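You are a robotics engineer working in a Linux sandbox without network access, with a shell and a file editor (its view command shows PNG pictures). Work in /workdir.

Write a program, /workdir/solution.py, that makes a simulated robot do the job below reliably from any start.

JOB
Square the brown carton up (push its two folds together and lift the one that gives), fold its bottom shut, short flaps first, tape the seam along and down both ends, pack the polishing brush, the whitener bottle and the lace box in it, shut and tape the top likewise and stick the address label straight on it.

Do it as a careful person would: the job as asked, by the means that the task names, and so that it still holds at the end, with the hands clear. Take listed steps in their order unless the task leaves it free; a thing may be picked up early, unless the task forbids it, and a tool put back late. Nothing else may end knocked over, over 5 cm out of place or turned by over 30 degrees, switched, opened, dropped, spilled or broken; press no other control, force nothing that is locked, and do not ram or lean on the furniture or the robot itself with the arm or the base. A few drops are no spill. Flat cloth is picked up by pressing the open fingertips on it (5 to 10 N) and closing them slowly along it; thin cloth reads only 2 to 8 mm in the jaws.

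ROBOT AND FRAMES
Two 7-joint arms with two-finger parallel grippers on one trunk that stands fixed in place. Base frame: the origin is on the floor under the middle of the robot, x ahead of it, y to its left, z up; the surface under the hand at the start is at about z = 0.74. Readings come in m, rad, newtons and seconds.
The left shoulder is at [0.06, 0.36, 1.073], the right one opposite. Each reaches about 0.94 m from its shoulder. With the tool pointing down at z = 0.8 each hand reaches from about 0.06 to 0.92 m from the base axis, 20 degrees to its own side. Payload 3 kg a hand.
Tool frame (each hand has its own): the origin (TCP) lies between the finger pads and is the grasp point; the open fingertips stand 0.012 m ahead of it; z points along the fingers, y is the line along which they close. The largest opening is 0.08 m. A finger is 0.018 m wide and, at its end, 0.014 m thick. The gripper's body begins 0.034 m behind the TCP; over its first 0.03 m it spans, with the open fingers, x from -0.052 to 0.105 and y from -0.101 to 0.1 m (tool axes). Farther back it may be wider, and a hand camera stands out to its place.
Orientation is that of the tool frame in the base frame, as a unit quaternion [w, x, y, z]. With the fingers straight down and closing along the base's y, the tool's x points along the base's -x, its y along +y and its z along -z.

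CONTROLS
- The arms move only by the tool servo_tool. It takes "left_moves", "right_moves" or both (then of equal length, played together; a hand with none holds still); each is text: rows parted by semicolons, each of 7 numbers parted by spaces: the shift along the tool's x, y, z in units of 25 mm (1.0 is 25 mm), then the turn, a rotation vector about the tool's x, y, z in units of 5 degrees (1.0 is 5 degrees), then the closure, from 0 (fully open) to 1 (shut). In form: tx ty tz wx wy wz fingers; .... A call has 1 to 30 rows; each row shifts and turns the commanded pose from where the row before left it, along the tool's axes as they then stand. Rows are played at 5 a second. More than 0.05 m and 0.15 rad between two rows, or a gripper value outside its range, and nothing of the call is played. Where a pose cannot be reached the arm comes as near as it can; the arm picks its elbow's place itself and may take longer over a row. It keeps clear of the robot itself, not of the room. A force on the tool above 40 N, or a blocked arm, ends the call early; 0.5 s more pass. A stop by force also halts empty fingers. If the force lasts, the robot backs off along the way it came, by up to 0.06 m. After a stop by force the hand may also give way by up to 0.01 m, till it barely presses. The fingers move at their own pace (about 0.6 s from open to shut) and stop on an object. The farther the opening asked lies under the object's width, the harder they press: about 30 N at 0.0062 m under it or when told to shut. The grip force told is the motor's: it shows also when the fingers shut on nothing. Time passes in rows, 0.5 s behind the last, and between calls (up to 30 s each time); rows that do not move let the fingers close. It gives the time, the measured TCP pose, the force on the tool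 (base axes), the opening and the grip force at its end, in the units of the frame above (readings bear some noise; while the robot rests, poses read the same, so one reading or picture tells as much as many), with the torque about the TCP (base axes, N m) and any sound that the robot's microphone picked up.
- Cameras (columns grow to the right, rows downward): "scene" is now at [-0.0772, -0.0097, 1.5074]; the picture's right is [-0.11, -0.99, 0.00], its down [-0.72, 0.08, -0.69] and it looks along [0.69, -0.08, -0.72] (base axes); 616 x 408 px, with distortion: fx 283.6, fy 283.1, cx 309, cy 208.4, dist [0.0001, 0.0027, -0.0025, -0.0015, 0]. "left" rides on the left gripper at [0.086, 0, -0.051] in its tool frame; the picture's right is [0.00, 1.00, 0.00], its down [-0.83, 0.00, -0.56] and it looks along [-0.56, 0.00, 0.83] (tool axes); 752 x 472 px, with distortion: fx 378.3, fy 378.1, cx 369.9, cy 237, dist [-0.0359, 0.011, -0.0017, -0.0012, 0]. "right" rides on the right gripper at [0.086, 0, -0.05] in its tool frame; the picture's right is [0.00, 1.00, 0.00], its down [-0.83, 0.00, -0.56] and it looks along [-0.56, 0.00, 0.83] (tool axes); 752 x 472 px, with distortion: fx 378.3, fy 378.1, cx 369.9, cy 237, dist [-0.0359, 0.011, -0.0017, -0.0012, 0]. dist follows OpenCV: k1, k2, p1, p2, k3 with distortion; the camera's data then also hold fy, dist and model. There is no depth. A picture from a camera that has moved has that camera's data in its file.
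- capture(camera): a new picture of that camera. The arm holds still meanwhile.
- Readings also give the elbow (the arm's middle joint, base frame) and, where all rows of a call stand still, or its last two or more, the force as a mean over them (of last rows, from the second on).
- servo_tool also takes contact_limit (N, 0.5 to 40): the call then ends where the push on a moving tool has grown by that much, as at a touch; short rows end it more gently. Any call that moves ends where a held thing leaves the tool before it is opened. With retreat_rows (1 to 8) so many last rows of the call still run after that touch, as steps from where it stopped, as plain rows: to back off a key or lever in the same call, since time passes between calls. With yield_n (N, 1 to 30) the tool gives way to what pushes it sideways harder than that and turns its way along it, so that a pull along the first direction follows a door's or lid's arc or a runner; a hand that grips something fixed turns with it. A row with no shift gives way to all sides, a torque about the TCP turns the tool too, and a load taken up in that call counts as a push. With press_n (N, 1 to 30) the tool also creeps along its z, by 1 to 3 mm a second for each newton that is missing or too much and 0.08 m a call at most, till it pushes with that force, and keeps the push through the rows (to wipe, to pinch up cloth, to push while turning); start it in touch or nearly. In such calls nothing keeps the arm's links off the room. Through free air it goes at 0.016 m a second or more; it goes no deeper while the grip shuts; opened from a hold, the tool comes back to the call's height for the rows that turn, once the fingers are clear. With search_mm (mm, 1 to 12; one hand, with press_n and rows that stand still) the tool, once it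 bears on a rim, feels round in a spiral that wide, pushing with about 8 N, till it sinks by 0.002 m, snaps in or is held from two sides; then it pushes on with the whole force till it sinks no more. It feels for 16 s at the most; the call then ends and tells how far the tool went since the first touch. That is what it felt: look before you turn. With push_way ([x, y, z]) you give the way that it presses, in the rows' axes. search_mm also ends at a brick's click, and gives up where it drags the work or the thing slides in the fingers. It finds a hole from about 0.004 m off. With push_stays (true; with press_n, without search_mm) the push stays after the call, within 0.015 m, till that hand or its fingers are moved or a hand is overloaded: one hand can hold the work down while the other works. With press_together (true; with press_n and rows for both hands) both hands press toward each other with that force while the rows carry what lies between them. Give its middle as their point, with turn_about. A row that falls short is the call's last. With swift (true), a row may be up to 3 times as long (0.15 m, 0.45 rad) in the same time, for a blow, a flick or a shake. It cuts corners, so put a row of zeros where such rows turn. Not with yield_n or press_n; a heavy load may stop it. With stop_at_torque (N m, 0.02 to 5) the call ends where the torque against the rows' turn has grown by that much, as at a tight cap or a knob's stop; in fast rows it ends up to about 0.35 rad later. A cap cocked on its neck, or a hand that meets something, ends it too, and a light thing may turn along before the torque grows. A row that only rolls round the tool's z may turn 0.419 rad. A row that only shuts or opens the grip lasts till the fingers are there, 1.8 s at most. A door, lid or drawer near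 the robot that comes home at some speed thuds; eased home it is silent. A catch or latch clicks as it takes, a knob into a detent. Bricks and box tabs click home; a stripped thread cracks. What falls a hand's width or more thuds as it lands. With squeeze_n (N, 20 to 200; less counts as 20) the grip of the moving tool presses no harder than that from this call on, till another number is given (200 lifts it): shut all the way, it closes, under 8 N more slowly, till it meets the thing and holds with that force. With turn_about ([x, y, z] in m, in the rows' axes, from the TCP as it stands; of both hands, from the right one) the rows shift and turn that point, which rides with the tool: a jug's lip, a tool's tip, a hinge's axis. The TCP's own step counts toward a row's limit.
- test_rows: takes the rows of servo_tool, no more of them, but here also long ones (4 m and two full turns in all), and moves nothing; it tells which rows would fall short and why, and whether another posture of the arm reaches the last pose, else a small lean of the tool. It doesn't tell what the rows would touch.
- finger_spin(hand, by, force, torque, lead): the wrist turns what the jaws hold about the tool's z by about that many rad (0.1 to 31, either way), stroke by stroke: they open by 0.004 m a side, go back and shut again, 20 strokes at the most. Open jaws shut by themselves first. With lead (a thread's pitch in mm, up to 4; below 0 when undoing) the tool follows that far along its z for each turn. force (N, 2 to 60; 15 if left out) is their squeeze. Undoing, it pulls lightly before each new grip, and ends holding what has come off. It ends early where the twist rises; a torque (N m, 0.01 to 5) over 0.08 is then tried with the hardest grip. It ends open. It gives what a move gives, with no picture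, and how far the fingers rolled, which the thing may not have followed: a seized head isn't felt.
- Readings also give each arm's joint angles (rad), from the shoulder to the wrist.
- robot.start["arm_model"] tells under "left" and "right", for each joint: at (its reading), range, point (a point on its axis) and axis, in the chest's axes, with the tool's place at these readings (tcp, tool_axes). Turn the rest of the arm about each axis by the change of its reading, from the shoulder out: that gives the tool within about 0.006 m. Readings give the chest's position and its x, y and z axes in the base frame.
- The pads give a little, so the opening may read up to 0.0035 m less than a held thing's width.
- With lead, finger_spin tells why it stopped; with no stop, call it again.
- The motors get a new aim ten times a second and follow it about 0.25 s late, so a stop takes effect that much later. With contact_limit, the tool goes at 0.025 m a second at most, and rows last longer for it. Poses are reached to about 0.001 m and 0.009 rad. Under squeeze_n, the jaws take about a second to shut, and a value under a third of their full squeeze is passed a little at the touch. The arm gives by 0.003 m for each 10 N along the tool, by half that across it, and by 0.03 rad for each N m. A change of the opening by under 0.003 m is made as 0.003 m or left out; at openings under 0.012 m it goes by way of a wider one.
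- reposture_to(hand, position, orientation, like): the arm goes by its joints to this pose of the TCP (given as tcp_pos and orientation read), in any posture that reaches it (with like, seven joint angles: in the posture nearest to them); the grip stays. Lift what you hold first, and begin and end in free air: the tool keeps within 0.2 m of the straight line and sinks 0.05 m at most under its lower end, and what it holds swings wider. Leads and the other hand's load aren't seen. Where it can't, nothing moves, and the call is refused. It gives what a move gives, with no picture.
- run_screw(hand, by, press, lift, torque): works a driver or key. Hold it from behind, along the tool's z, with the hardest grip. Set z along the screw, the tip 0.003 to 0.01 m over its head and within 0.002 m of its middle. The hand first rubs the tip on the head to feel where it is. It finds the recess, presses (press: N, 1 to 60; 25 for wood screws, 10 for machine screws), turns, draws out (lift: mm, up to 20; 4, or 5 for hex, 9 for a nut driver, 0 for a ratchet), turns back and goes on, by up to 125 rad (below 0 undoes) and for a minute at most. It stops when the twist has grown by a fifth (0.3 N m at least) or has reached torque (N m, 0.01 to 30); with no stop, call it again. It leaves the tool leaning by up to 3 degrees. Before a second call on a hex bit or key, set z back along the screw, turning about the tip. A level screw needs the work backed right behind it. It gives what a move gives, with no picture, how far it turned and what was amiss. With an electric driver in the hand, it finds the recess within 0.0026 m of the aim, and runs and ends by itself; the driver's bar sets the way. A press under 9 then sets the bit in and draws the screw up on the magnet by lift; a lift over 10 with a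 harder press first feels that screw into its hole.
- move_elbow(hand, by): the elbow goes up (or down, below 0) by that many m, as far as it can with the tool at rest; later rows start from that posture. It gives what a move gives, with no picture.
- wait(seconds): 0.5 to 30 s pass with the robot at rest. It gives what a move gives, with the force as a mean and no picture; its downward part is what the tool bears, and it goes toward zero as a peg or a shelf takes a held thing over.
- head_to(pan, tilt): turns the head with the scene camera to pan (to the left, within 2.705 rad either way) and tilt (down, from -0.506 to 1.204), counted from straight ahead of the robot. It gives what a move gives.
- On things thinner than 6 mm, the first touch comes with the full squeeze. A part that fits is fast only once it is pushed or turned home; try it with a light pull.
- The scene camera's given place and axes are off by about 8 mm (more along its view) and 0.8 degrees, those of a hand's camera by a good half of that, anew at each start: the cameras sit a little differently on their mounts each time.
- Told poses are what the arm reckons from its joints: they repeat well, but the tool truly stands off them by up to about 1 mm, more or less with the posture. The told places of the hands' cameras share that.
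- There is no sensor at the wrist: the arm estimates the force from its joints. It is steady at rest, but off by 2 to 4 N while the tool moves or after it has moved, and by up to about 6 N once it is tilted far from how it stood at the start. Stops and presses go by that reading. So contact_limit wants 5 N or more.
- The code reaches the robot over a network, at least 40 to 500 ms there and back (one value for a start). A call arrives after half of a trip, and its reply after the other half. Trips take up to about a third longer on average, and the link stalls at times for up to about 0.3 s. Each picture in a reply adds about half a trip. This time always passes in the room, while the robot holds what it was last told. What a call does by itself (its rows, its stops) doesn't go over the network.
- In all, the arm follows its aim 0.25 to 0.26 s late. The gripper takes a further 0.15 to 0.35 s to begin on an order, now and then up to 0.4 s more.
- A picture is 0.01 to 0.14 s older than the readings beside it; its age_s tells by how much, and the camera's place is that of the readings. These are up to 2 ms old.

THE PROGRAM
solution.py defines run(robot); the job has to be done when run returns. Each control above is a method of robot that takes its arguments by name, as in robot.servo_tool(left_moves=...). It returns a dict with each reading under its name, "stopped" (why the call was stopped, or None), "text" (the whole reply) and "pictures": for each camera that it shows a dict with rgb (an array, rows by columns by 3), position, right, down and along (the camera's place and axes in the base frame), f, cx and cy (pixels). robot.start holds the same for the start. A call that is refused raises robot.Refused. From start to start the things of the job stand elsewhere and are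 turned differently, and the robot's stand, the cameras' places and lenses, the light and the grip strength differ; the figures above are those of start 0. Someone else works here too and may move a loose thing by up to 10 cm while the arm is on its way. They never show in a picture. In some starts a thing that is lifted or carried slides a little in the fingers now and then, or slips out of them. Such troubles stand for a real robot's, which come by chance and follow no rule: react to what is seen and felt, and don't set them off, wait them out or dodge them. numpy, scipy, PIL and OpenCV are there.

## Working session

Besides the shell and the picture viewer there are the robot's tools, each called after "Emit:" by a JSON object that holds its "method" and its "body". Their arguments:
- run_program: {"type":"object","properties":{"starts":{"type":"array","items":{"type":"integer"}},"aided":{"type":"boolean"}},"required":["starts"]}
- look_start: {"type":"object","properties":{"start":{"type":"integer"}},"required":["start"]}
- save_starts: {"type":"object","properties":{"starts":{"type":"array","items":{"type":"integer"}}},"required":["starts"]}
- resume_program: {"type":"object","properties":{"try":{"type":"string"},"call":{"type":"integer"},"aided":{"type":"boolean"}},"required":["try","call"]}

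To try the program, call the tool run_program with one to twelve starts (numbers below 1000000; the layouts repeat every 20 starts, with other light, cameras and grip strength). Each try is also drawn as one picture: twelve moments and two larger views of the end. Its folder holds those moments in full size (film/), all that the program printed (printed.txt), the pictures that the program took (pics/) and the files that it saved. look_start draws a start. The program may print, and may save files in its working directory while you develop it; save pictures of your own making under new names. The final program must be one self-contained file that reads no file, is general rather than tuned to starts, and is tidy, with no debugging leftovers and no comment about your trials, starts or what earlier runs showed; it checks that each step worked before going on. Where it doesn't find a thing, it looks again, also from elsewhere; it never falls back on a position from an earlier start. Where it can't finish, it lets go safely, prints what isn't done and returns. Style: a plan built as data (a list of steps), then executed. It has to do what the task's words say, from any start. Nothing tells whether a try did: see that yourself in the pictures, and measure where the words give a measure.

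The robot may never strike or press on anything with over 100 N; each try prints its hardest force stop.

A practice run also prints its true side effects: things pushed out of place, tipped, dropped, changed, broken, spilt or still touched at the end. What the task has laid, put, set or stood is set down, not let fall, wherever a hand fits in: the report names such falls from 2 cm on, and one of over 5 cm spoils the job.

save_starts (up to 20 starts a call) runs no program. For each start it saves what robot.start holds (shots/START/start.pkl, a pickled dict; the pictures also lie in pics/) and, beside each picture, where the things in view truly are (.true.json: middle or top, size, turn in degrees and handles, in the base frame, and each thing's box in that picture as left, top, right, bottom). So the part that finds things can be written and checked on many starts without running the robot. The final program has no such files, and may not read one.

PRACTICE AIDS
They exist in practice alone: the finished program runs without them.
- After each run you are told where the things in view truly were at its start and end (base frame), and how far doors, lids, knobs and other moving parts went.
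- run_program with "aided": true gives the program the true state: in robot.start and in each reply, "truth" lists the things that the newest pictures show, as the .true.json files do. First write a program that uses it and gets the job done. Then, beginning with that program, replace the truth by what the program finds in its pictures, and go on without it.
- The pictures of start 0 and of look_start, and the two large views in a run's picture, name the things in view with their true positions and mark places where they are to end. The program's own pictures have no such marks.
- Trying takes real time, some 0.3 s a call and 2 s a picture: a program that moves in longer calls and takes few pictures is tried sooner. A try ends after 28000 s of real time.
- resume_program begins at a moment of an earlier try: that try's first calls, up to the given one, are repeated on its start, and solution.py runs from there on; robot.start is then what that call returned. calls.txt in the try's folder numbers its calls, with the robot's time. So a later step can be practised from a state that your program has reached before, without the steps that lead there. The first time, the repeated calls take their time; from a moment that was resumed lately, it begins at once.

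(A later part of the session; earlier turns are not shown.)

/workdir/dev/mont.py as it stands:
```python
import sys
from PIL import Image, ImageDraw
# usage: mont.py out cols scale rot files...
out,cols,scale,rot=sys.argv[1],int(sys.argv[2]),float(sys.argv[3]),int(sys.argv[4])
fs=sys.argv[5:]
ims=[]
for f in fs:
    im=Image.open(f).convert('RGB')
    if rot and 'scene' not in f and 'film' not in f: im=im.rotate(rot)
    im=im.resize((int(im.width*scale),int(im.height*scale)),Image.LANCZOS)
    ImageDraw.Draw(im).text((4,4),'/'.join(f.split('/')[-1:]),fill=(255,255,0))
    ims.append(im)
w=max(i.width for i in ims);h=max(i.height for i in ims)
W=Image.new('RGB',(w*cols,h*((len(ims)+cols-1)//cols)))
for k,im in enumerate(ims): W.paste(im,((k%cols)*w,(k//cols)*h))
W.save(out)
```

View /workdir/my/m.png

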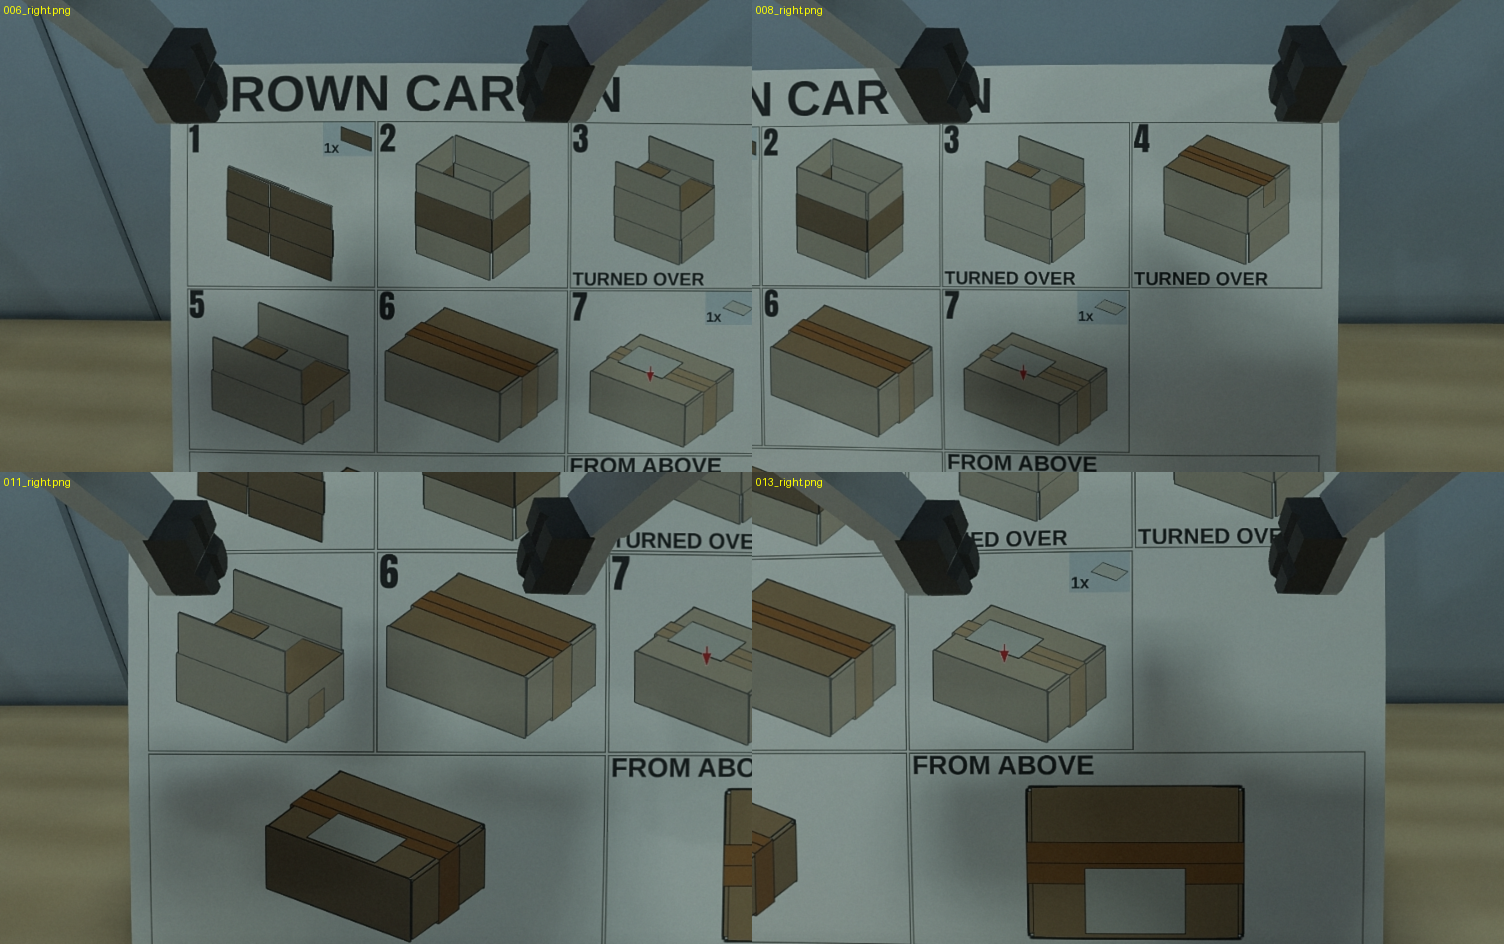

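View /workdir/my/m2.png

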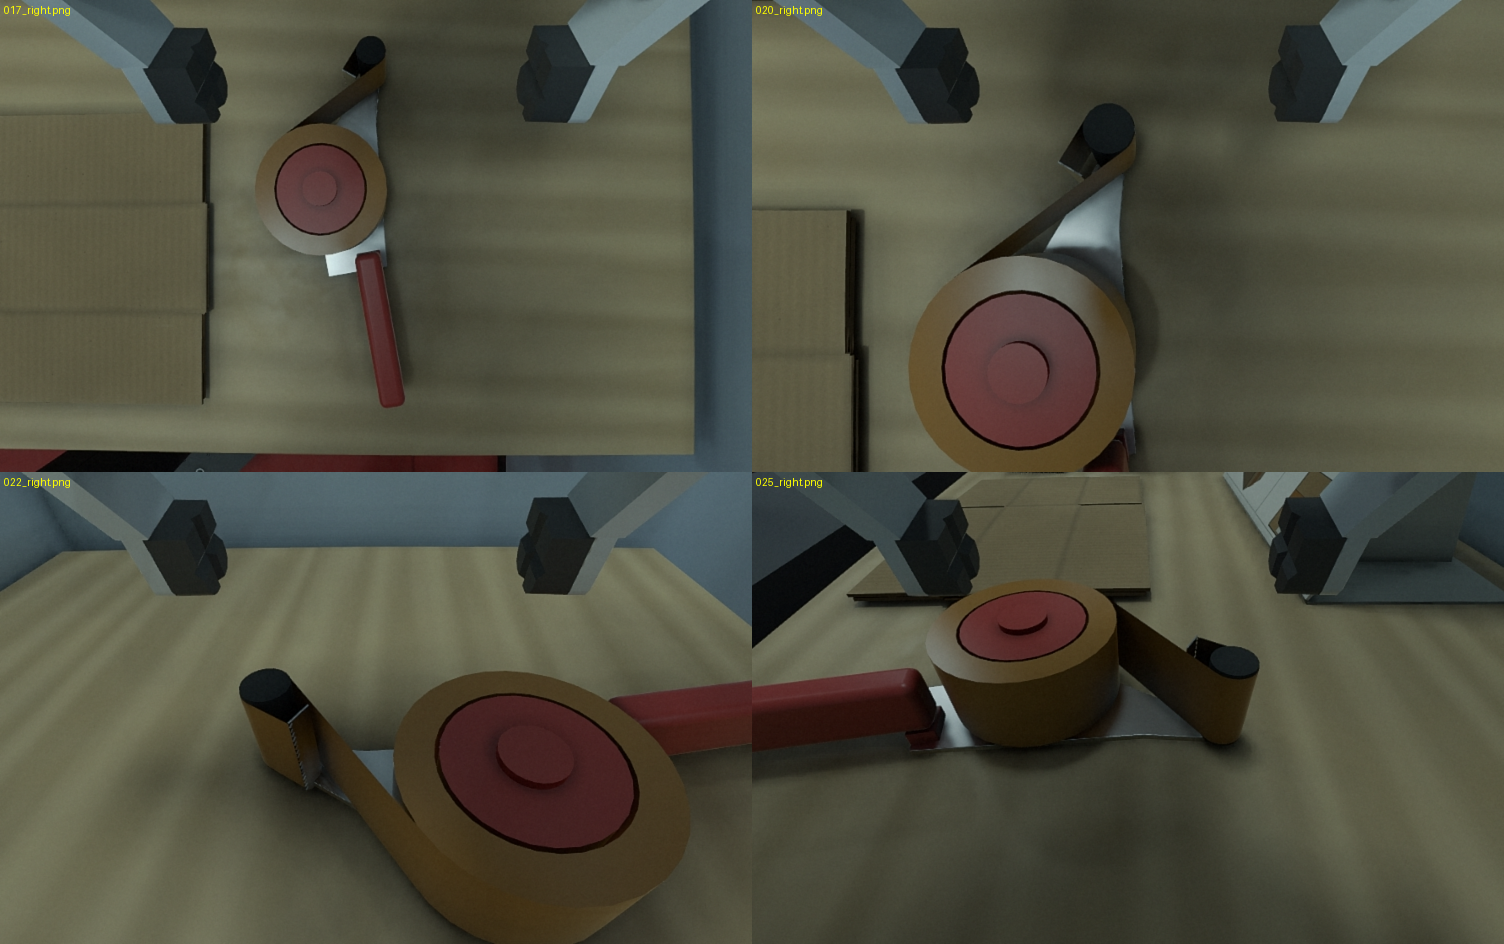

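View /workdir/my/m3.png

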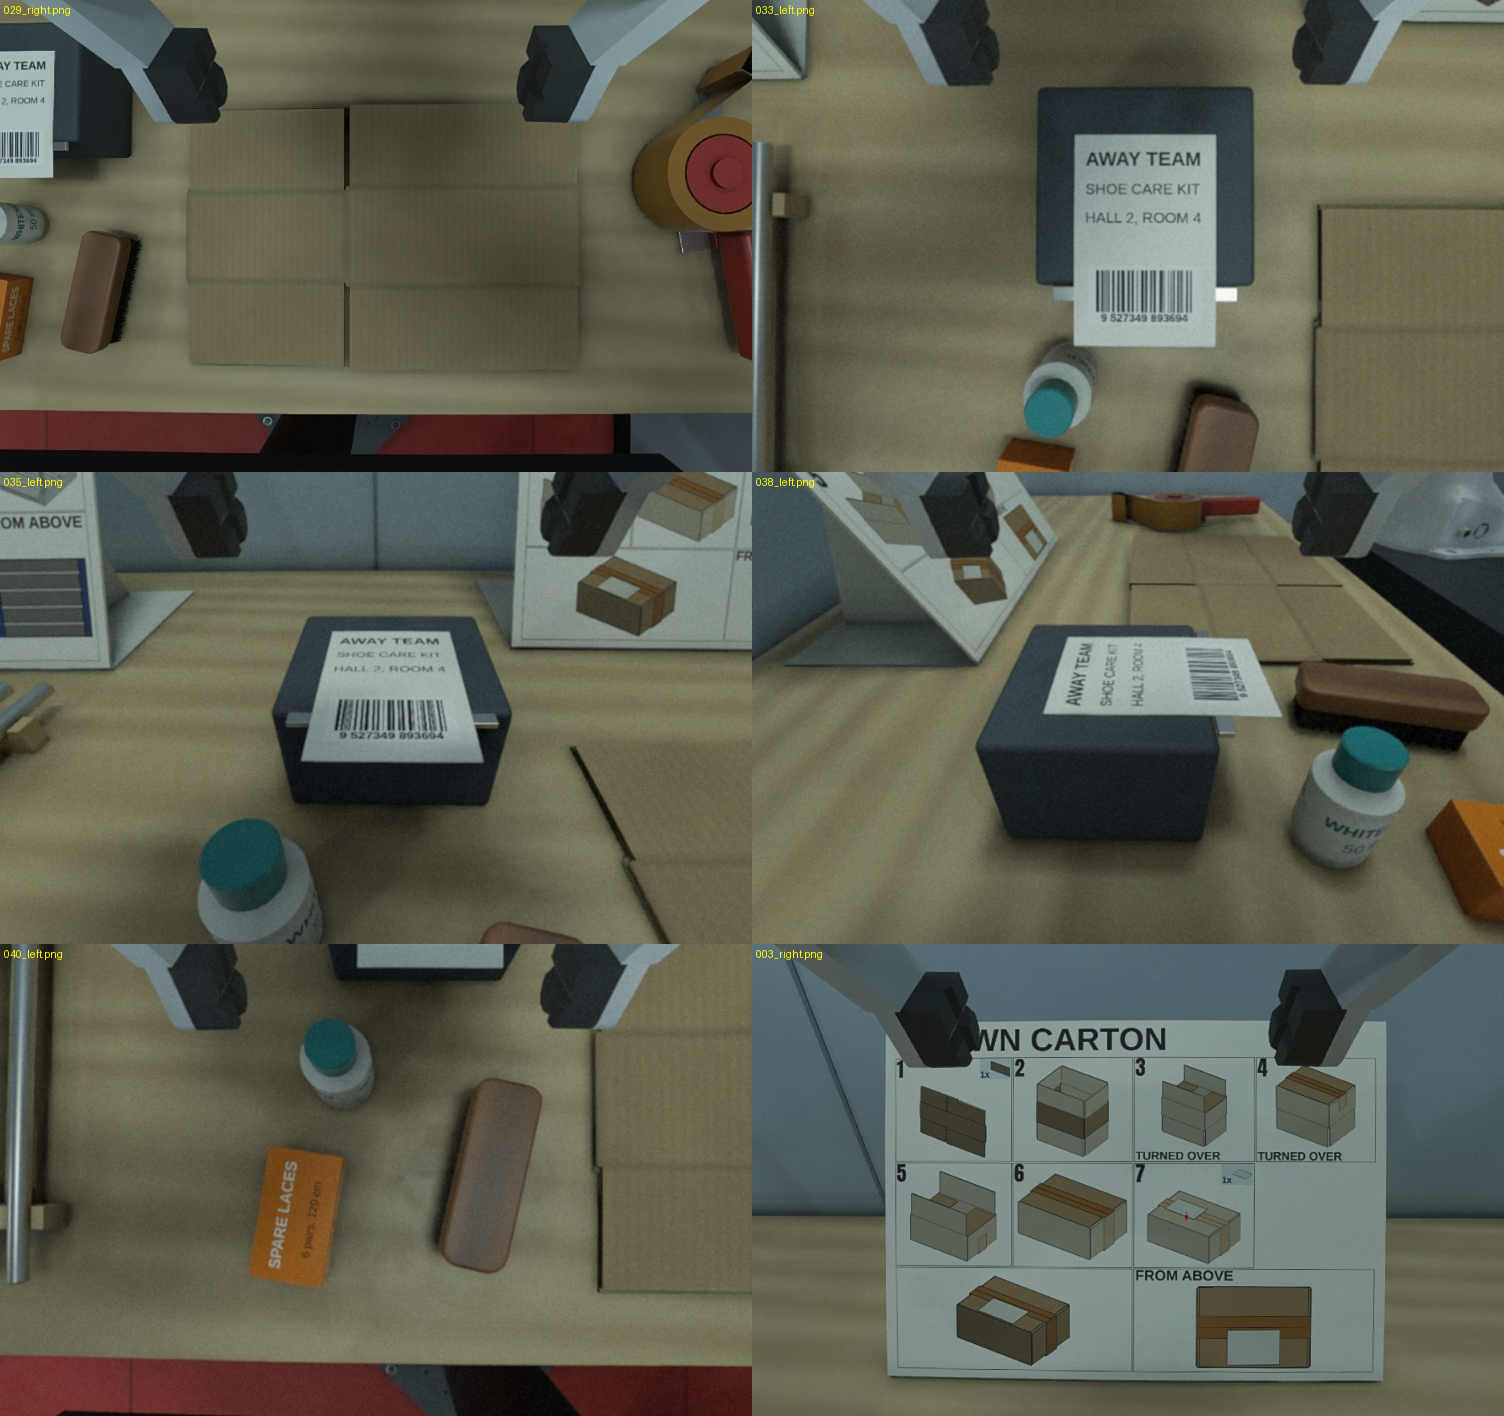

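View /workdir/runs/002_start4/film.png

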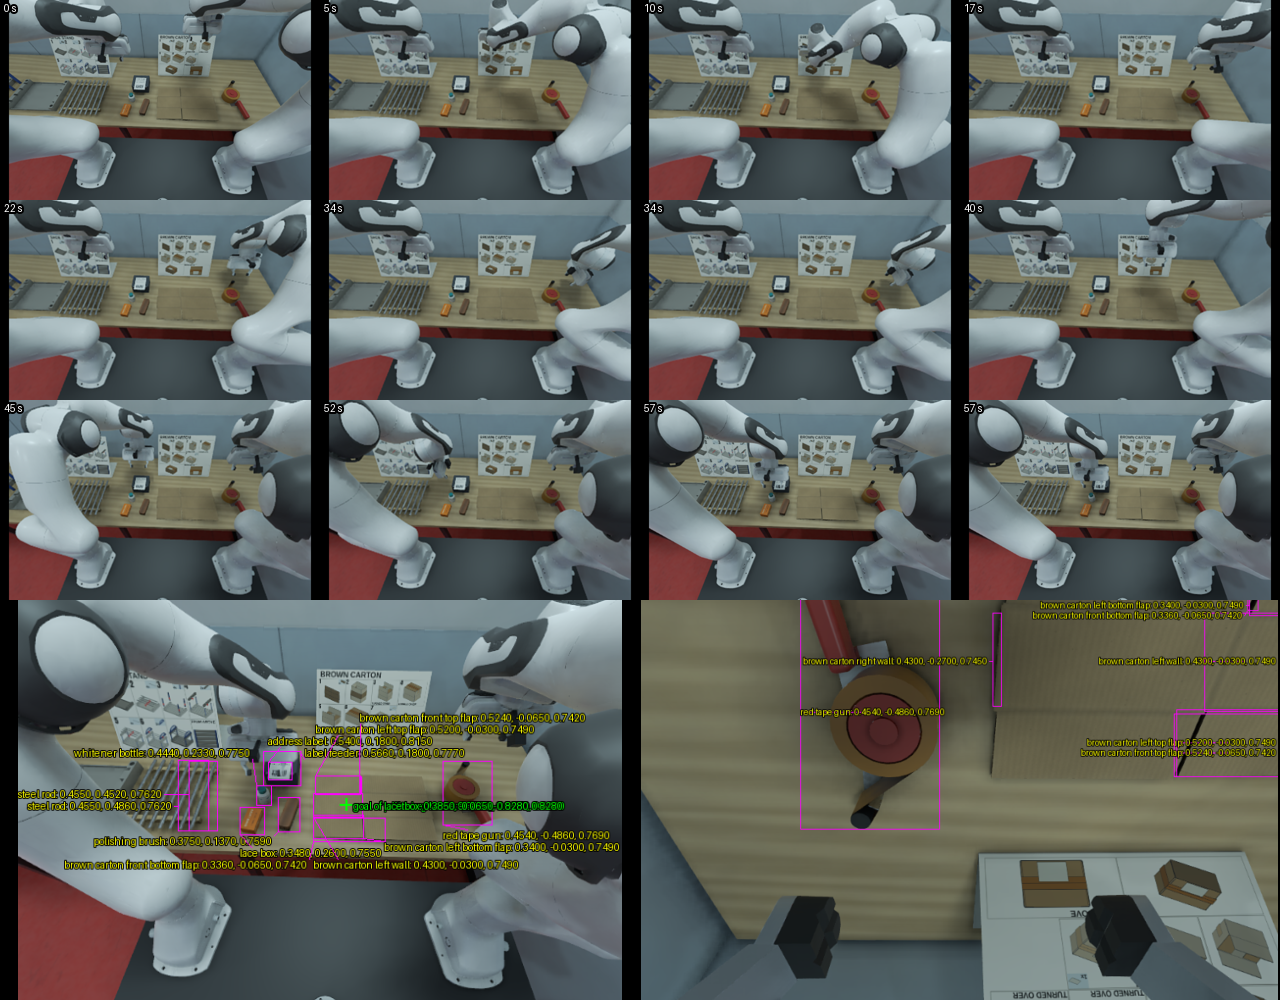

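```bash
cd /workdir; cat > dev/base1.py <<'E'
import numpy as np, json, math
from scipy.spatial.transform import Rotation as Rot
import cv2
np.set_printoptions(precision=4,suppress=True,linewidth=200)
def qR(q): return Rot.from_quat([q[1],q[2],q[3],q[0]]).as_matrix()
def Rq(R):
    x,y,z,w=Rot.from_matrix(R).as_quat(); return [w,x,y,z]
def Rz(d): return Rot.from_euler('z',d,degrees=True).as_matrix()
def Ry(d): return Rot.from_euler('y',d,degrees=True).as_matrix()
def Rx(d): return Rot.from_euler('x',d,degrees=True).as_matrix()
DOWN=np.diag([-1.,1,-1])
V=lambda *a: np.array(a,float)
def unit(v): v=np.array(v,float); return v/np.linalg.norm(v)
def frame(z,x):
    z=unit(z); x=np.array(x,float); x=unit(x-z*(x@z)); return np.column_stack([x,np.cross(z,x),z])
sind=lambda d: math.sin(math.radians(d))
cosd=lambda d: math.cos(math.radians(d))
HANDS=('left','right')
class B:
    def __init__(s,robot):
        s.r=robot; s.last=robot.start
        if 'left_tcp_pos' not in s.last: s.last=robot.wait(seconds=0.5)
        s.g={h:(1.0 if s.last[h+'_grasp_force']>5 else max(0,min(1,1-s.last[h+'_finger_gap']/0.08))) for h in HANDS}
    def pose(s,h): return np.array(s.last[h+'_tcp_pos']),qR(s.last[h+'_orientation'])
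    def rows(s,p,R,path):
        out=[]
        for q,Q,g in path:
            d=R.T@(q-p)/0.025; w=Rot.from_matrix(R.T@Q).as_rotvec()/math.radians(5)
            out.append(' '.join('%.4f'%v for v in [*d,*w,g])); p,R=q,Q
        return ';'.join(out)
    def show(s,hs,tg=None):
        for h in hs:
            p,R=s.pose(h); e=''
            if tg: e='err %s %.1f'%(((p-tg[h][0])*1000).round(1),np.degrees(Rot.from_matrix(R.T@tg[h][1]).magnitude()))
            print(' ',h[0],'t',s.last['time_s'],p.round(4),e,'F',s.last[h+'_contact_force'],'gap',s.last[h+'_finger_gap'],s.last['stopped'] or '',*[f'{k}={v}' for k,v in s.last.items() if 'sound' in k or 'heard' in k])
    def path(s,ways,step=0.04,astep=0.13,show=True,hold=0,**kw):
        """ways: {hand: [(p,R,g or None),...]} equal lengths"""
        hs=list(ways); cur={h:s.pose(h) for h in hs}; P={h:[] for h in hs}
        for k in range(len(ways[hs[0]])):
            n=1; seg={}
            for h in hs:
                w=ways[h][k]; q=np.array(w[0],float) if w[0] is not None else cur[h][0]; Q=w[1] if len(w)>1 and w[1] is not None else cur[h][1]
                if len(w)>2 and w[2] is not None: s.g[h]=w[2]
                p,R=cur[h]; rv=Rot.from_matrix(R.T@Q).as_rotvec(); seg[h]=(p,R,q,rv); cur[h]=(q,Q)
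                n=max(n,math.ceil(np.linalg.norm(q-p)/step-1e-6),math.ceil(np.linalg.norm(rv)/astep-1e-6))
            for h in hs:
                p,R,q,rv=seg[h]
                P[h]+=[(p+(q-p)*i/n,R@Rot.from_rotvec(rv*i/n).as_matrix(),s.g[h]) for i in range(1,n+1)]
        for h in hs: P[h]+=[P[h][-1]]*hold
        N=len(P[hs[0]])
        for k in range(0,N,30):
            s.last=s.r.servo_tool(**{h+'_moves':s.rows(*s.pose(h),P[h][k:k+30]) for h in hs},**kw)
            if s.last['stopped']: break
        if show: s.show(hs,cur)
        return s.last
    def move(s,h,q=None,Q=None,g=None,**kw): return s.path({h:[(q,Q,g)]},**kw)
    def rel(s,h,d,**kw): return s.move(h,s.pose(h)[0]+np.array(d),**kw)
    def both(s,l,r,**kw): return s.path({'left':[l],'right':[r]},**kw)
    def look(s,h,target,dirv,dist,roll=0):
        a=unit(dirv)
        yaw=math.degrees(math.atan2(a[1],a[0])) if np.hypot(a[0],a[1])>1e-6 else roll
        el=math.degrees(math.acos(-a[2]))
        R=Rz(yaw)@Ry(-(el-34))@DOWN
        c=np.array(target)-a*dist
        s.move(h,c-R@V(0.086,0,-0.051),R)
        return s.r.capture(camera=h)
    def snap(s,*cams,show=True):
        T={}
        for c in cams or ['scene']:
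            r=s.r.capture(camera=c)
            for t in r.get('truth',[]): T[t['name']]=t
        if show: s.tr(T.values())
        return T
    def tr(s,T=None):
        T=s.last.get('truth',[]) if T is None else T
        o=[]
        for t in T:
            n=t['name']
            if n=='brown carton': o.insert(0,f"C {t['centre']} yaw {t.get('yaw')} tilt {t.get('tilt')}")
            elif n=='brown carton inside': o.append(f"in {t.get('top')}")
            elif n.startswith('brown carton'): o.append(''.join(w[0] for w in n.split()[2:]).upper()+f"={t['now']:.0f}")
            elif 'tape' in n: o.append(str({k:v for k,v in t.items() if k not in('box',)}))
        print('   T:',' '.join(o))
E
cat dev/base1.py - > solution.py <<'E'
def run(robot):
    b=B(robot)
    # hand shape
    b.both(([0.45,0.2,1.0],frame([0,-1,-0.7],[0,1,-0.1]),0),([0.45,-0.2,1.0],DOWN,0))
    b.look('left',[0.45,-0.2,1.06],[0,-1,0.0],0.36)
    b.move('right',None,Rz(90)@DOWN); b.snap('left')
    b.move('right',None,Rz(0)@DOWN,1)
    b.move('right',None,Rz(-90)@DOWN,1); b.snap('left')
    b.move('right',[0.45,-0.15,1.06],frame([0,1,0],[0,0,1])); b.snap('left')
    b.both(([0.45,0.3,1.05],DOWN,0),([0.45,-0.3,1.0],DOWN,1))
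    # contact test
    b.move('right',[0.62,-0.25,0.77],DOWN,1)
    b.move('right',[0.62,-0.25,0.745],contact_limit=5); print(b.last['text'][:300])
    b.rel('right',[0,0,-0.002],hold=2)
    b.rel('right',[0,0,0],hold=2)
    b.rel('right',[0,0,0],hold=2)
    b.rel('right',[0,0,-0.002],hold=2)
    b.rel('right',[0,0,0],hold=2)
    b.last=robot.wait(seconds=2); b.show(['right'])
    b.rel('right',[0,0,0.1]); b.tr()
E
```

```text
(no output)
```

Emit:
{"method": "run_program", "body": {"starts": [4], "aided": true}}

```text
start 4: the program ran to its end; ended at 42 s after 20 calls; force stops 0; side effects: none; picture: runs/003_start4/film.png
truly, at the start (base frame, m): brown carton middle [0.43, -0.065, 0.742], turned -90.0 degrees; polishing brush middle [0.375, 0.137, 0.759], turned 168.0 degrees; brown carton inside top [0.385, -0.065, 0.828], turned -90.0 degrees; whitener bottle middle [0.444, 0.233, 0.775], turned 16.0 degrees; lace box middle [0.348, 0.26, 0.755], turned -9.0 degrees; address label middle [0.54, 0.18, 0.815], turned -90.0 degrees; leaflet middle [0.799, -0.15, 0.873], turned -90.0 degrees; label feeder middle [0.566, 0.18, 0.777], turned -90.0 degrees; steel rod middle [0.455, 0.452, 0.762], turned 0.0 degrees; brown carton back top flap middle [0.524, -0.235, 0.752], turned to 0.0 degrees (shut 90.0, open 0.0); steel rod middle [0.455, 0.486, 0.762], turned 0.0 degrees; brown carton front top flap middle [0.524, -0.065, 0.742], turned to 0.0 degrees (shut 90.0, open 0.0); brown carton left top flap middle [0.52, -0.03, 0.749], turned to 0.0 degrees (shut 90.0, open 0.0); steel rod middle [0.455, 0.52, 0.762], turned 0.0 degrees; brown carton back wall middle [0.43, -0.235, 0.752], turned to 178.0 degrees (shut 90.0, open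 0.0); steel rod middle [0.455, 0.554, 0.762], turned 0.0 degrees
truly, at the end (base frame, m): polishing brush middle [0.375, 0.137, 0.759], turned 168.0 degrees; brown carton inside top [0.385, -0.065, 0.828], turned -90.0 degrees; whitener bottle middle [0.444, 0.233, 0.775], turned 16.0 degrees; lace box middle [0.348, 0.26, 0.755], turned -9.0 degrees; address label middle [0.54, 0.18, 0.815], turned -90.0 degrees; brown carton back top flap middle [0.524, -0.235, 0.752], turned to 0.0 degrees (shut 90.0, open 0.0); leaflet middle [0.799, -0.15, 0.873], turned -90.0 degrees; brown carton back wall middle [0.43, -0.235, 0.752], turned to 178.0 degrees (shut 90.0, open 0.0); brown carton front top flap middle [0.524, -0.065, 0.742], turned to 0.0 degrees (shut 90.0, open 0.0); brown carton left top flap middle [0.52, -0.03, 0.749], turned to 0.0 degrees (shut 90.0, open 0.0); red tape gun middle [0.454, -0.486, 0.769], turned 10.0 degrees; brown carton back bottom flap middle [0.336, -0.235, 0.752], turned to 0.0 degrees (shut 90.0, open 0.0); brown carton left wall middle [0.43, -0.03, 0.749], turned to 2.0 degrees (shut 90.0, open 0.0); label feeder middle [0.566, 0.18, 0.777], turned -90.0 degrees; steel rod middle [0.455, 0.452, 0.762], turned 0.0 degrees; steel rod middle [0.455, 0.486, 0.762], turned 0.0 degrees
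truly, parts that move: brown carton back top flap turns from 90 (shut) to 0 (open) degrees: 0 at the start, 0 to 0 on the way, 0 at the end; brown carton front top flap turns from 90 (shut) to 0 (open) degrees: 0 at the start, 0 to 0 on the way, 0 at the end; brown carton left top flap turns from 90 (shut) to 0 (open) degrees: 0 at the start, 0 to 0 on the way, 0 at the end; brown carton back wall turns from 90 (shut) to 0 (open) degrees: 178 at the start, 178 to 178 on the way, 178 at the end; brown carton back bottom flap turns from 90 (shut) to 0 (open) degrees: 0 at the start, 0 to 0 on the way, 0 at the end; brown carton left wall turns from 90 (shut) to 0 (open) degrees: 2 at the start, 2 to 2 on the way, 2 at the end; brown carton front bottom flap turns from 90 (shut) to 0 (open) degrees: 0 at the start, 0 to 0 on the way, 0 at the end; brown carton left bottom flap turns from 90 (shut) to 0 (open) degrees: 0 at the start, 0 to 0 on the way, 0 at the end
_z': [0.74, 0.798], 'handles': [[0.365, -0.519, 0.769]]}
  r t 13.4 [ 0.4506 -0.2001  0.9993] err [ 0.3 -0.3 -0.1] 0.3 F [-1.1, 0.0, 0.5] gap 0.0 
  r t 16.9 [ 0.4507 -0.2003  0.9993] err [ 0.1 -0.2  0. ] 0.4 F [-0.2, 0.0, -0.5] gap 0.0 
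   T: in [0.385, -0.065, 0.828] BW=178 BTF=0 BBF=0 FTF=0 LW=2 LTF=0 FBF=0 LBF=0 {'name': 'red tape gun', 'centre': [0.454, -0.486, 0.769], 'size': [0.307, 0.125, 0.058], 'yaw': 10.0, 'tilt': 0, 'foot_top_z': [0.74, 0.798], 'handles': [[0.365, -0.519, 0.769]]}
  r t 21.0 [ 0.4498 -0.1498  1.06  ] err [-0.2  0.2  0. ] 0.2 F [2.0, -0.5, -0.9] gap 0.0 
   T: in [0.385, -0.065, 0.828] BW=178 BTF=0 LW=2 FTF=0 BBF=0 LTF=0 FBF=0 LBF=0 {'name': 'red tape gun', 'centre': [0.454, -0.486, 0.769], 'size': [0.307, 0.125, 0.058], 'yaw': 10.0, 'tilt': 0, 'foot_top_z': [0.74, 0.798], 'handles': [[0.365, -0.519, 0.769]]}
  l t 25.8 [0.4499 0.3004 1.0498] err [-0.1  0.4 -0.2] 0.3 F [0.4, -1.4, 2.3] gap 0.0799 
  r t 25.8 [ 0.45   -0.2995  1.0004] err [0.  0.5 0.4] 0.3 F [1.7, 0.9, -0.3] gap 0.0 
  r t 28.4 [ 0.6208 -0.2522  0.77  ] err [ 0.8 -2.2  0. ] 0.3 F [-1.1, 1.4, -0.8] gap 0.0 
  r t 30.4 [ 0.6199 -0.2503  0.7525] err [-0.1 -0.3  7.5] 0.2 F [-0.4, 2.2, 1.5] gap 0.0 stopped in row 1 (right hand): the force on the tool changed by as much as was asked; the commanded pose now lies on the row's line, as far along as the tool got
time_s: 30.4
left_tcp_pos: [0.4497, 0.3, 1.0497]
left_orientation: [0.002, 0.0, 1.0, 0.0]
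left_contact_force: [0.4, -1.6, 0.5]
left_torque: [-0.02, 0.06, -0.24]
left_finger_gap: 0.0799
left_grasp_force: 0.0
left_joint angles: [0.094, -0.449, 0.056, 2.587, 0.028, 0.998, 0.129]
left_elbow: [-0.0031, 0
  r t 31.9 [ 0.62   -0.2503  0.7525] err [0.1 0.  2. ] 0.1 F [-1.9, 1.7, 5.2] gap 0.0 
  r t 33.3 [ 0.62   -0.2503  0.7525] err [0. 0. 0.] 0.0 F [-1.9, 1.7, 5.3] gap 0.0 
  r t 34.8 [ 0.62   -0.2503  0.7525] err [0. 0. 0.] 0.0 F [-1.8, 1.8, 5.1] gap 0.0 
  r t 36.2 [ 0.62   -0.2503  0.7524] err [0.  0.  1.9] 0.1 F [-3.8, 1.2, 9.7] gap 0.0 
  r t 37.7 [ 0.62   -0.2503  0.7524] err [0. 0. 0.] 0.0 F [-3.8, 1.4, 9.8] gap 0.0 
  r t 40.5 [ 0.62   -0.2503  0.7524]  F [-3.8, 1.3, 9.7] gap 0.0 
  r t 42.0 [ 0.6197 -0.25    0.8487] err [-0.3  0.3 -3.7] 0.3 F [-0.8, 1.5, -1.0] gap 0.0 
   T: in [0.385, -0.065, 0.828] BTF=0 BW=178 FTF=0 LTF=0 {'name': 'red tape gun', 'centre': [0.454, -0.486, 0.769], 'size': [0.307, 0.125, 0.058], 'yaw': 10.0, 'tilt': 0, 'foot_top_z': [0.74, 0.798], 'handles': [[0.365, -0.519, 0.769]]} BBF=0 LW=2
```

```bash
cd /workdir; R=$(ls -d runs/* | tail -1); cat $R/printed.txt | cut -c1-250; ls $R/pics/*.png; python3 dev/mont.py my/m.png 2 1 180 $(ls $R/pics/*left.png | tail -4)
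```

```text
  l t 3.6 [0.4499 0.2004 1.0002] err [-0.1  0.4  0.2] 0.4 F [2.2, -0.3, -2.1] gap 0.0799 
  r t 3.6 [ 0.4499 -0.1997  1.0002] err [-0.1  0.3  0.2] 0.1 F [-0.8, -0.1, 0.1] gap 0.0799 
  l t 5.4 [0.4505 0.069  1.1025] err [ 0.5 -0.6 -0.3] 0.6 F [0.0, 0.1, -1.5] gap 0.0799 
  r t 9.4 [ 0.4503 -0.1998  0.9994] err [ 0.1  0.  -0.1] 0.2 F [0.5, 0.1, -1.3] gap 0.0799 
   T: in [0.385, -0.065, 0.828] BW=178 BTF=0 BBF=0 FTF=0 LW=2 LTF=0 FBF=0 LBF=0 {'name': 'red tape gun', 'centre': [0.454, -0.486, 0.769], 'size': [0.307, 0.125, 0.058], 'yaw': 10.0, 'tilt': 0, 'foot_top_z': [0.74, 0.798], 'handles': [[0.365, -0.519,
  r t 13.4 [ 0.4506 -0.2001  0.9993] err [ 0.3 -0.3 -0.1] 0.3 F [-1.1, 0.0, 0.5] gap 0.0 
  r t 16.9 [ 0.4507 -0.2003  0.9993] err [ 0.1 -0.2  0. ] 0.4 F [-0.2, 0.0, -0.5] gap 0.0 
   T: in [0.385, -0.065, 0.828] BW=178 BTF=0 BBF=0 FTF=0 LW=2 LTF=0 FBF=0 LBF=0 {'name': 'red tape gun', 'centre': [0.454, -0.486, 0.769], 'size': [0.307, 0.125, 0.058], 'yaw': 10.0, 'tilt': 0, 'foot_top_z': [0.74, 0.798], 'handles': [[0.365, -0.519,
  r t 21.0 [ 0.4498 -0.1498  1.06  ] err [-0.2  0.2  0. ] 0.2 F [2.0, -0.5, -0.9] gap 0.0 
   T: in [0.385, -0.065, 0.828] BW=178 BTF=0 LW=2 FTF=0 BBF=0 LTF=0 FBF=0 LBF=0 {'name': 'red tape gun', 'centre': [0.454, -0.486, 0.769], 'size': [0.307, 0.125, 0.058], 'yaw': 10.0, 'tilt': 0, 'foot_top_z': [0.74, 0.798], 'handles': [[0.365, -0.519,
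  l t 25.8 [0.4499 0.3004 1.0498] err [-0.1  0.4 -0.2] 0.3 F [0.4, -1.4, 2.3] gap 0.0799 
  r t 25.8 [ 0.45   -0.2995  1.0004] err [0.  0.5 0.4] 0.3 F [1.7, 0.9, -0.3] gap 0.0 
  r t 28.4 [ 0.6208 -0.2522  0.77  ] err [ 0.8 -2.2  0. ] 0.3 F [-1.1, 1.4, -0.8] gap 0.0 
  r t 30.4 [ 0.6199 -0.2503  0.7525] err [-0.1 -0.3  7.5] 0.2 F [-0.4, 2.2, 1.5] gap 0.0 stopped in row 1 (right hand): the force on the tool changed by as much as was asked; the commanded pose now lies on the row's line, as far along as the tool got
time_s: 30.4
left_tcp_pos: [0.4497, 0.3, 1.0497]
left_orientation: [0.002, 0.0, 1.0, 0.0]
left_contact_force: [0.4, -1.6, 0.5]
left_torque: [-0.02, 0.06, -0.24]
left_finger_gap: 0.0799
left_grasp_force: 0.0
left_joint angles: [0.094, -0.449, 0.056, 2.587, 0.028, 0.998, 0.129]
left_elbow: [-0.0031, 0
  r t 31.9 [ 0.62   -0.2503  0.7525] err [0.1 0.  2. ] 0.1 F [-1.9, 1.7, 5.2] gap 0.0 
  r t 33.3 [ 0.62   -0.2503  0.7525] err [0. 0. 0.] 0.0 F [-1.9, 1.7, 5.3] gap 0.0 
  r t 34.8 [ 0.62   -0.2503  0.7525] err [0. 0. 0.] 0.0 F [-1.8, 1.8, 5.1] gap 0.0 
  r t 36.2 [ 0.62   -0.2503  0.7524] err [0.  0.  1.9] 0.1 F [-3.8, 1.2, 9.7] gap 0.0 
  r t 37.7 [ 0.62   -0.2503  0.7524] err [0. 0. 0.] 0.0 F [-3.8, 1.4, 9.8] gap 0.0 
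  r t 40.5 [ 0.62   -0.2503  0.7524]  F [-3.8, 1.3, 9.7] gap 0.0 
  r t 42.0 [ 0.6197 -0.25    0.8487] err [-0.3  0.3 -3.7] 0.3 F [-0.8, 1.5, -1.0] gap 0.0 
   T: in [0.385, -0.065, 0.828] BTF=0 BW=178 FTF=0 LTF=0 {'name': 'red tape gun', 'centre': [0.454, -0.486, 0.769], 'size': [0.307, 0.125, 0.058], 'yaw': 10.0, 'tilt': 0, 'foot_top_z': [0.74, 0.798], 'handles': [[0.365, -0.519, 0.769]]} BBF=0 LW=2
runs/003_start4/pics/000_left.png
runs/003_start4/pics/000_right.png
runs/003_start4/pics/000_scene.png
runs/003_start4/pics/004_left.png
runs/003_start4/pics/006_left.png
runs/003_start4/pics/010_left.png
runs/003_start4/pics/013_left.png
```

View /workdir/my/m.png

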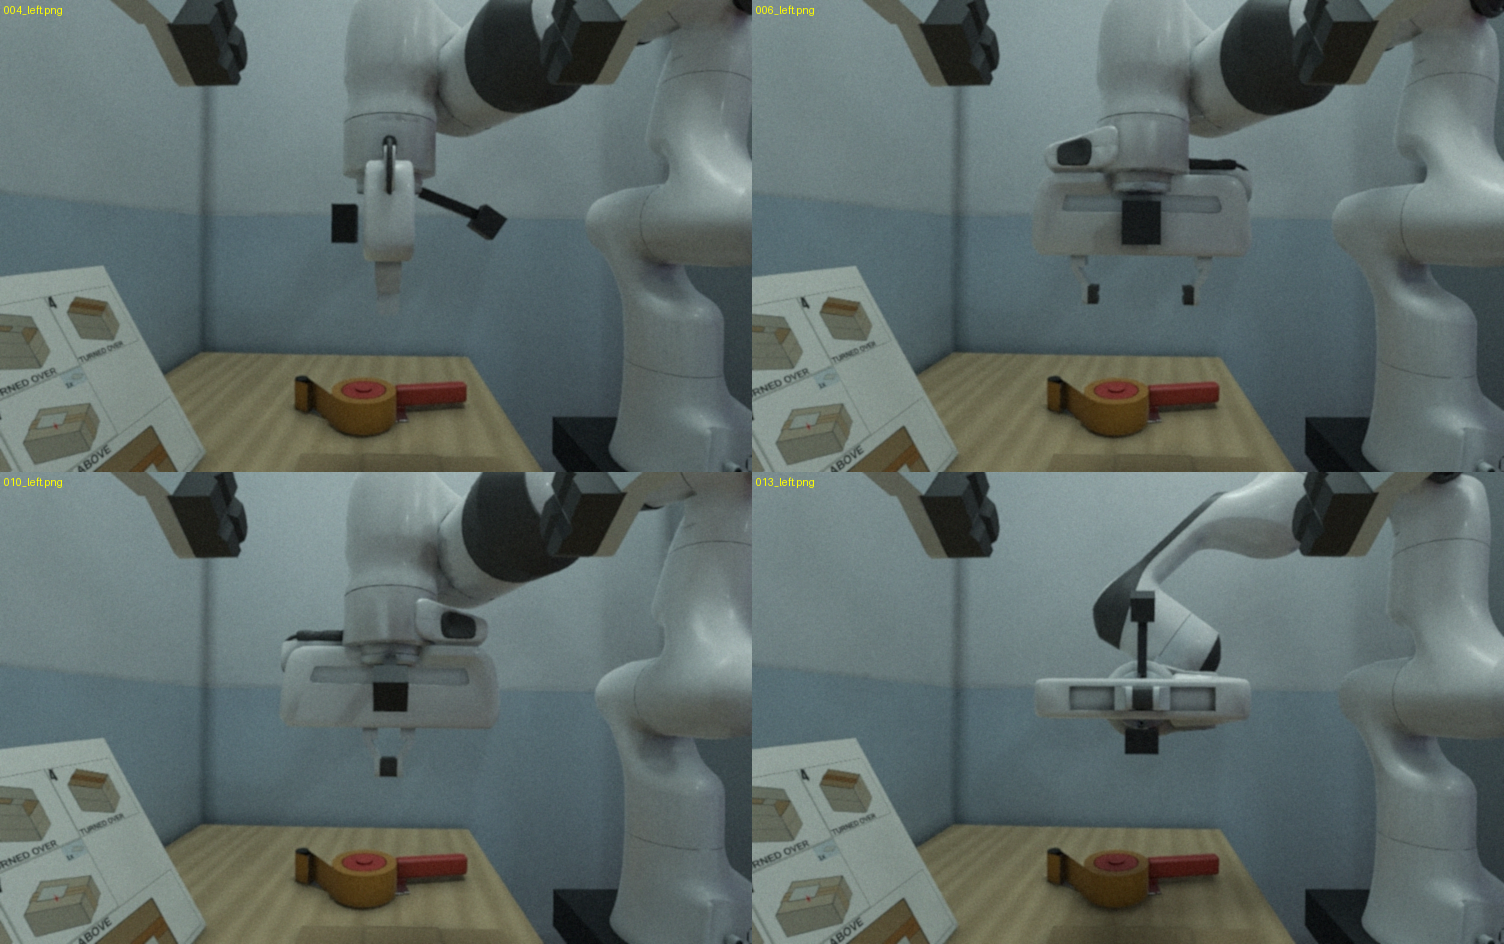

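```bash
cd /workdir; python3 - <<'E'
s=open('dev/base1.py').read()
s=s.replace("""    def pose(s,h): return np.array(s.last[h+'_tcp_pos']),qR(s.last[h+'_orientation'])
""","""        s.cmd={h:s.pose(h) for h in HANDS}
    def pose(s,h): return np.array(s.last[h+'_tcp_pos']),qR(s.last[h+'_orientation'])
    def sync(s,*hs):
        for h in hs or HANDS: s.cmd[h]=s.pose(h)
    def wait(s,t=0.5):
        s.last=s.r.wait(seconds=t); return s.last
""")
s=s.replace("cur={h:s.pose(h) for h in hs}","cur={h:s.cmd[h] for h in hs}")
s=s.replace("""s.rows(*s.pose(h),P[h][k:k+30]) for h in hs},**kw)
            if s.last['stopped']: break""","""s.rows(*s.cmd[h],P[h][k:k+30]) for h in hs},**kw)
            for h in hs: s.cmd[h]=P[h][min(N,k+30)-1][:2]
            if s.last['stopped'] or 'press_n' in kw or 'yield_n' in kw: s.sync(*hs)
            if s.last['stopped']: break""")
s=s.replace("s.move(h,s.pose(h)[0]+np.array(d),**kw)","s.move(h,s.cmd[h][0]+np.array(d),**kw)")
s=s.replace("'%.4f'%v","'%.5f'%v")
s=s.replace("s.last['stopped'] or ''","(s.last['stopped'] or '')[:90]")
s=s.replace("""elif 'tape' in n: o.append(str({k:v for k,v in t.items() if k not in('box',)}))""","""elif 'tape' in n and 'gun' not in n: o.append(str({k:v for k,v in t.items() if k not in('box',)}))""")
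open('dev/base1.py','w').write(s)
E
cat dev/base1.py - > solution.py <<'E'
def run(robot):
    b=B(robot)
    robot.head_to(pan=-0.2,tilt=0.9)
    RL=frame([0,0,-1],[0,1,0]); RR=frame([0,0,-1],[0,1,0])
    x=0.445
    b.both(([x,0.075,0.9],RL,1),([x,-0.375,0.9],RR,1))
    b.both(([x,0.075,0.754],RL,1),([x,-0.375,0.754],RR,1))
    b.snap()
    for y in (0.068,0.066,0.065,0.064):
        b.both(([x,y,0.754],RL,1),([x,-0.3-y,0.754],RR,1),hold=2)
    b.snap('scene','right')
    for a0,a1 in ((0,4),(4,10),(10,20),(20,30),(30,45)):
        W=[([x,-0.185-0.17*cosd(a+2)-0.009,0.754+0.17*(sind(a+2)-sind(2))],RR) for a in np.linspace(a0,a1,5)[1:]]
        b.path({'right':W},hold=2); b.show(['left']); b.tr()
    b.snap('scene','right')
    b.rel('right',[0,-0.06,0.02]); b.snap('scene')
    b.wait(5); b.snap('scene')
E
```

```text
(no output)
```

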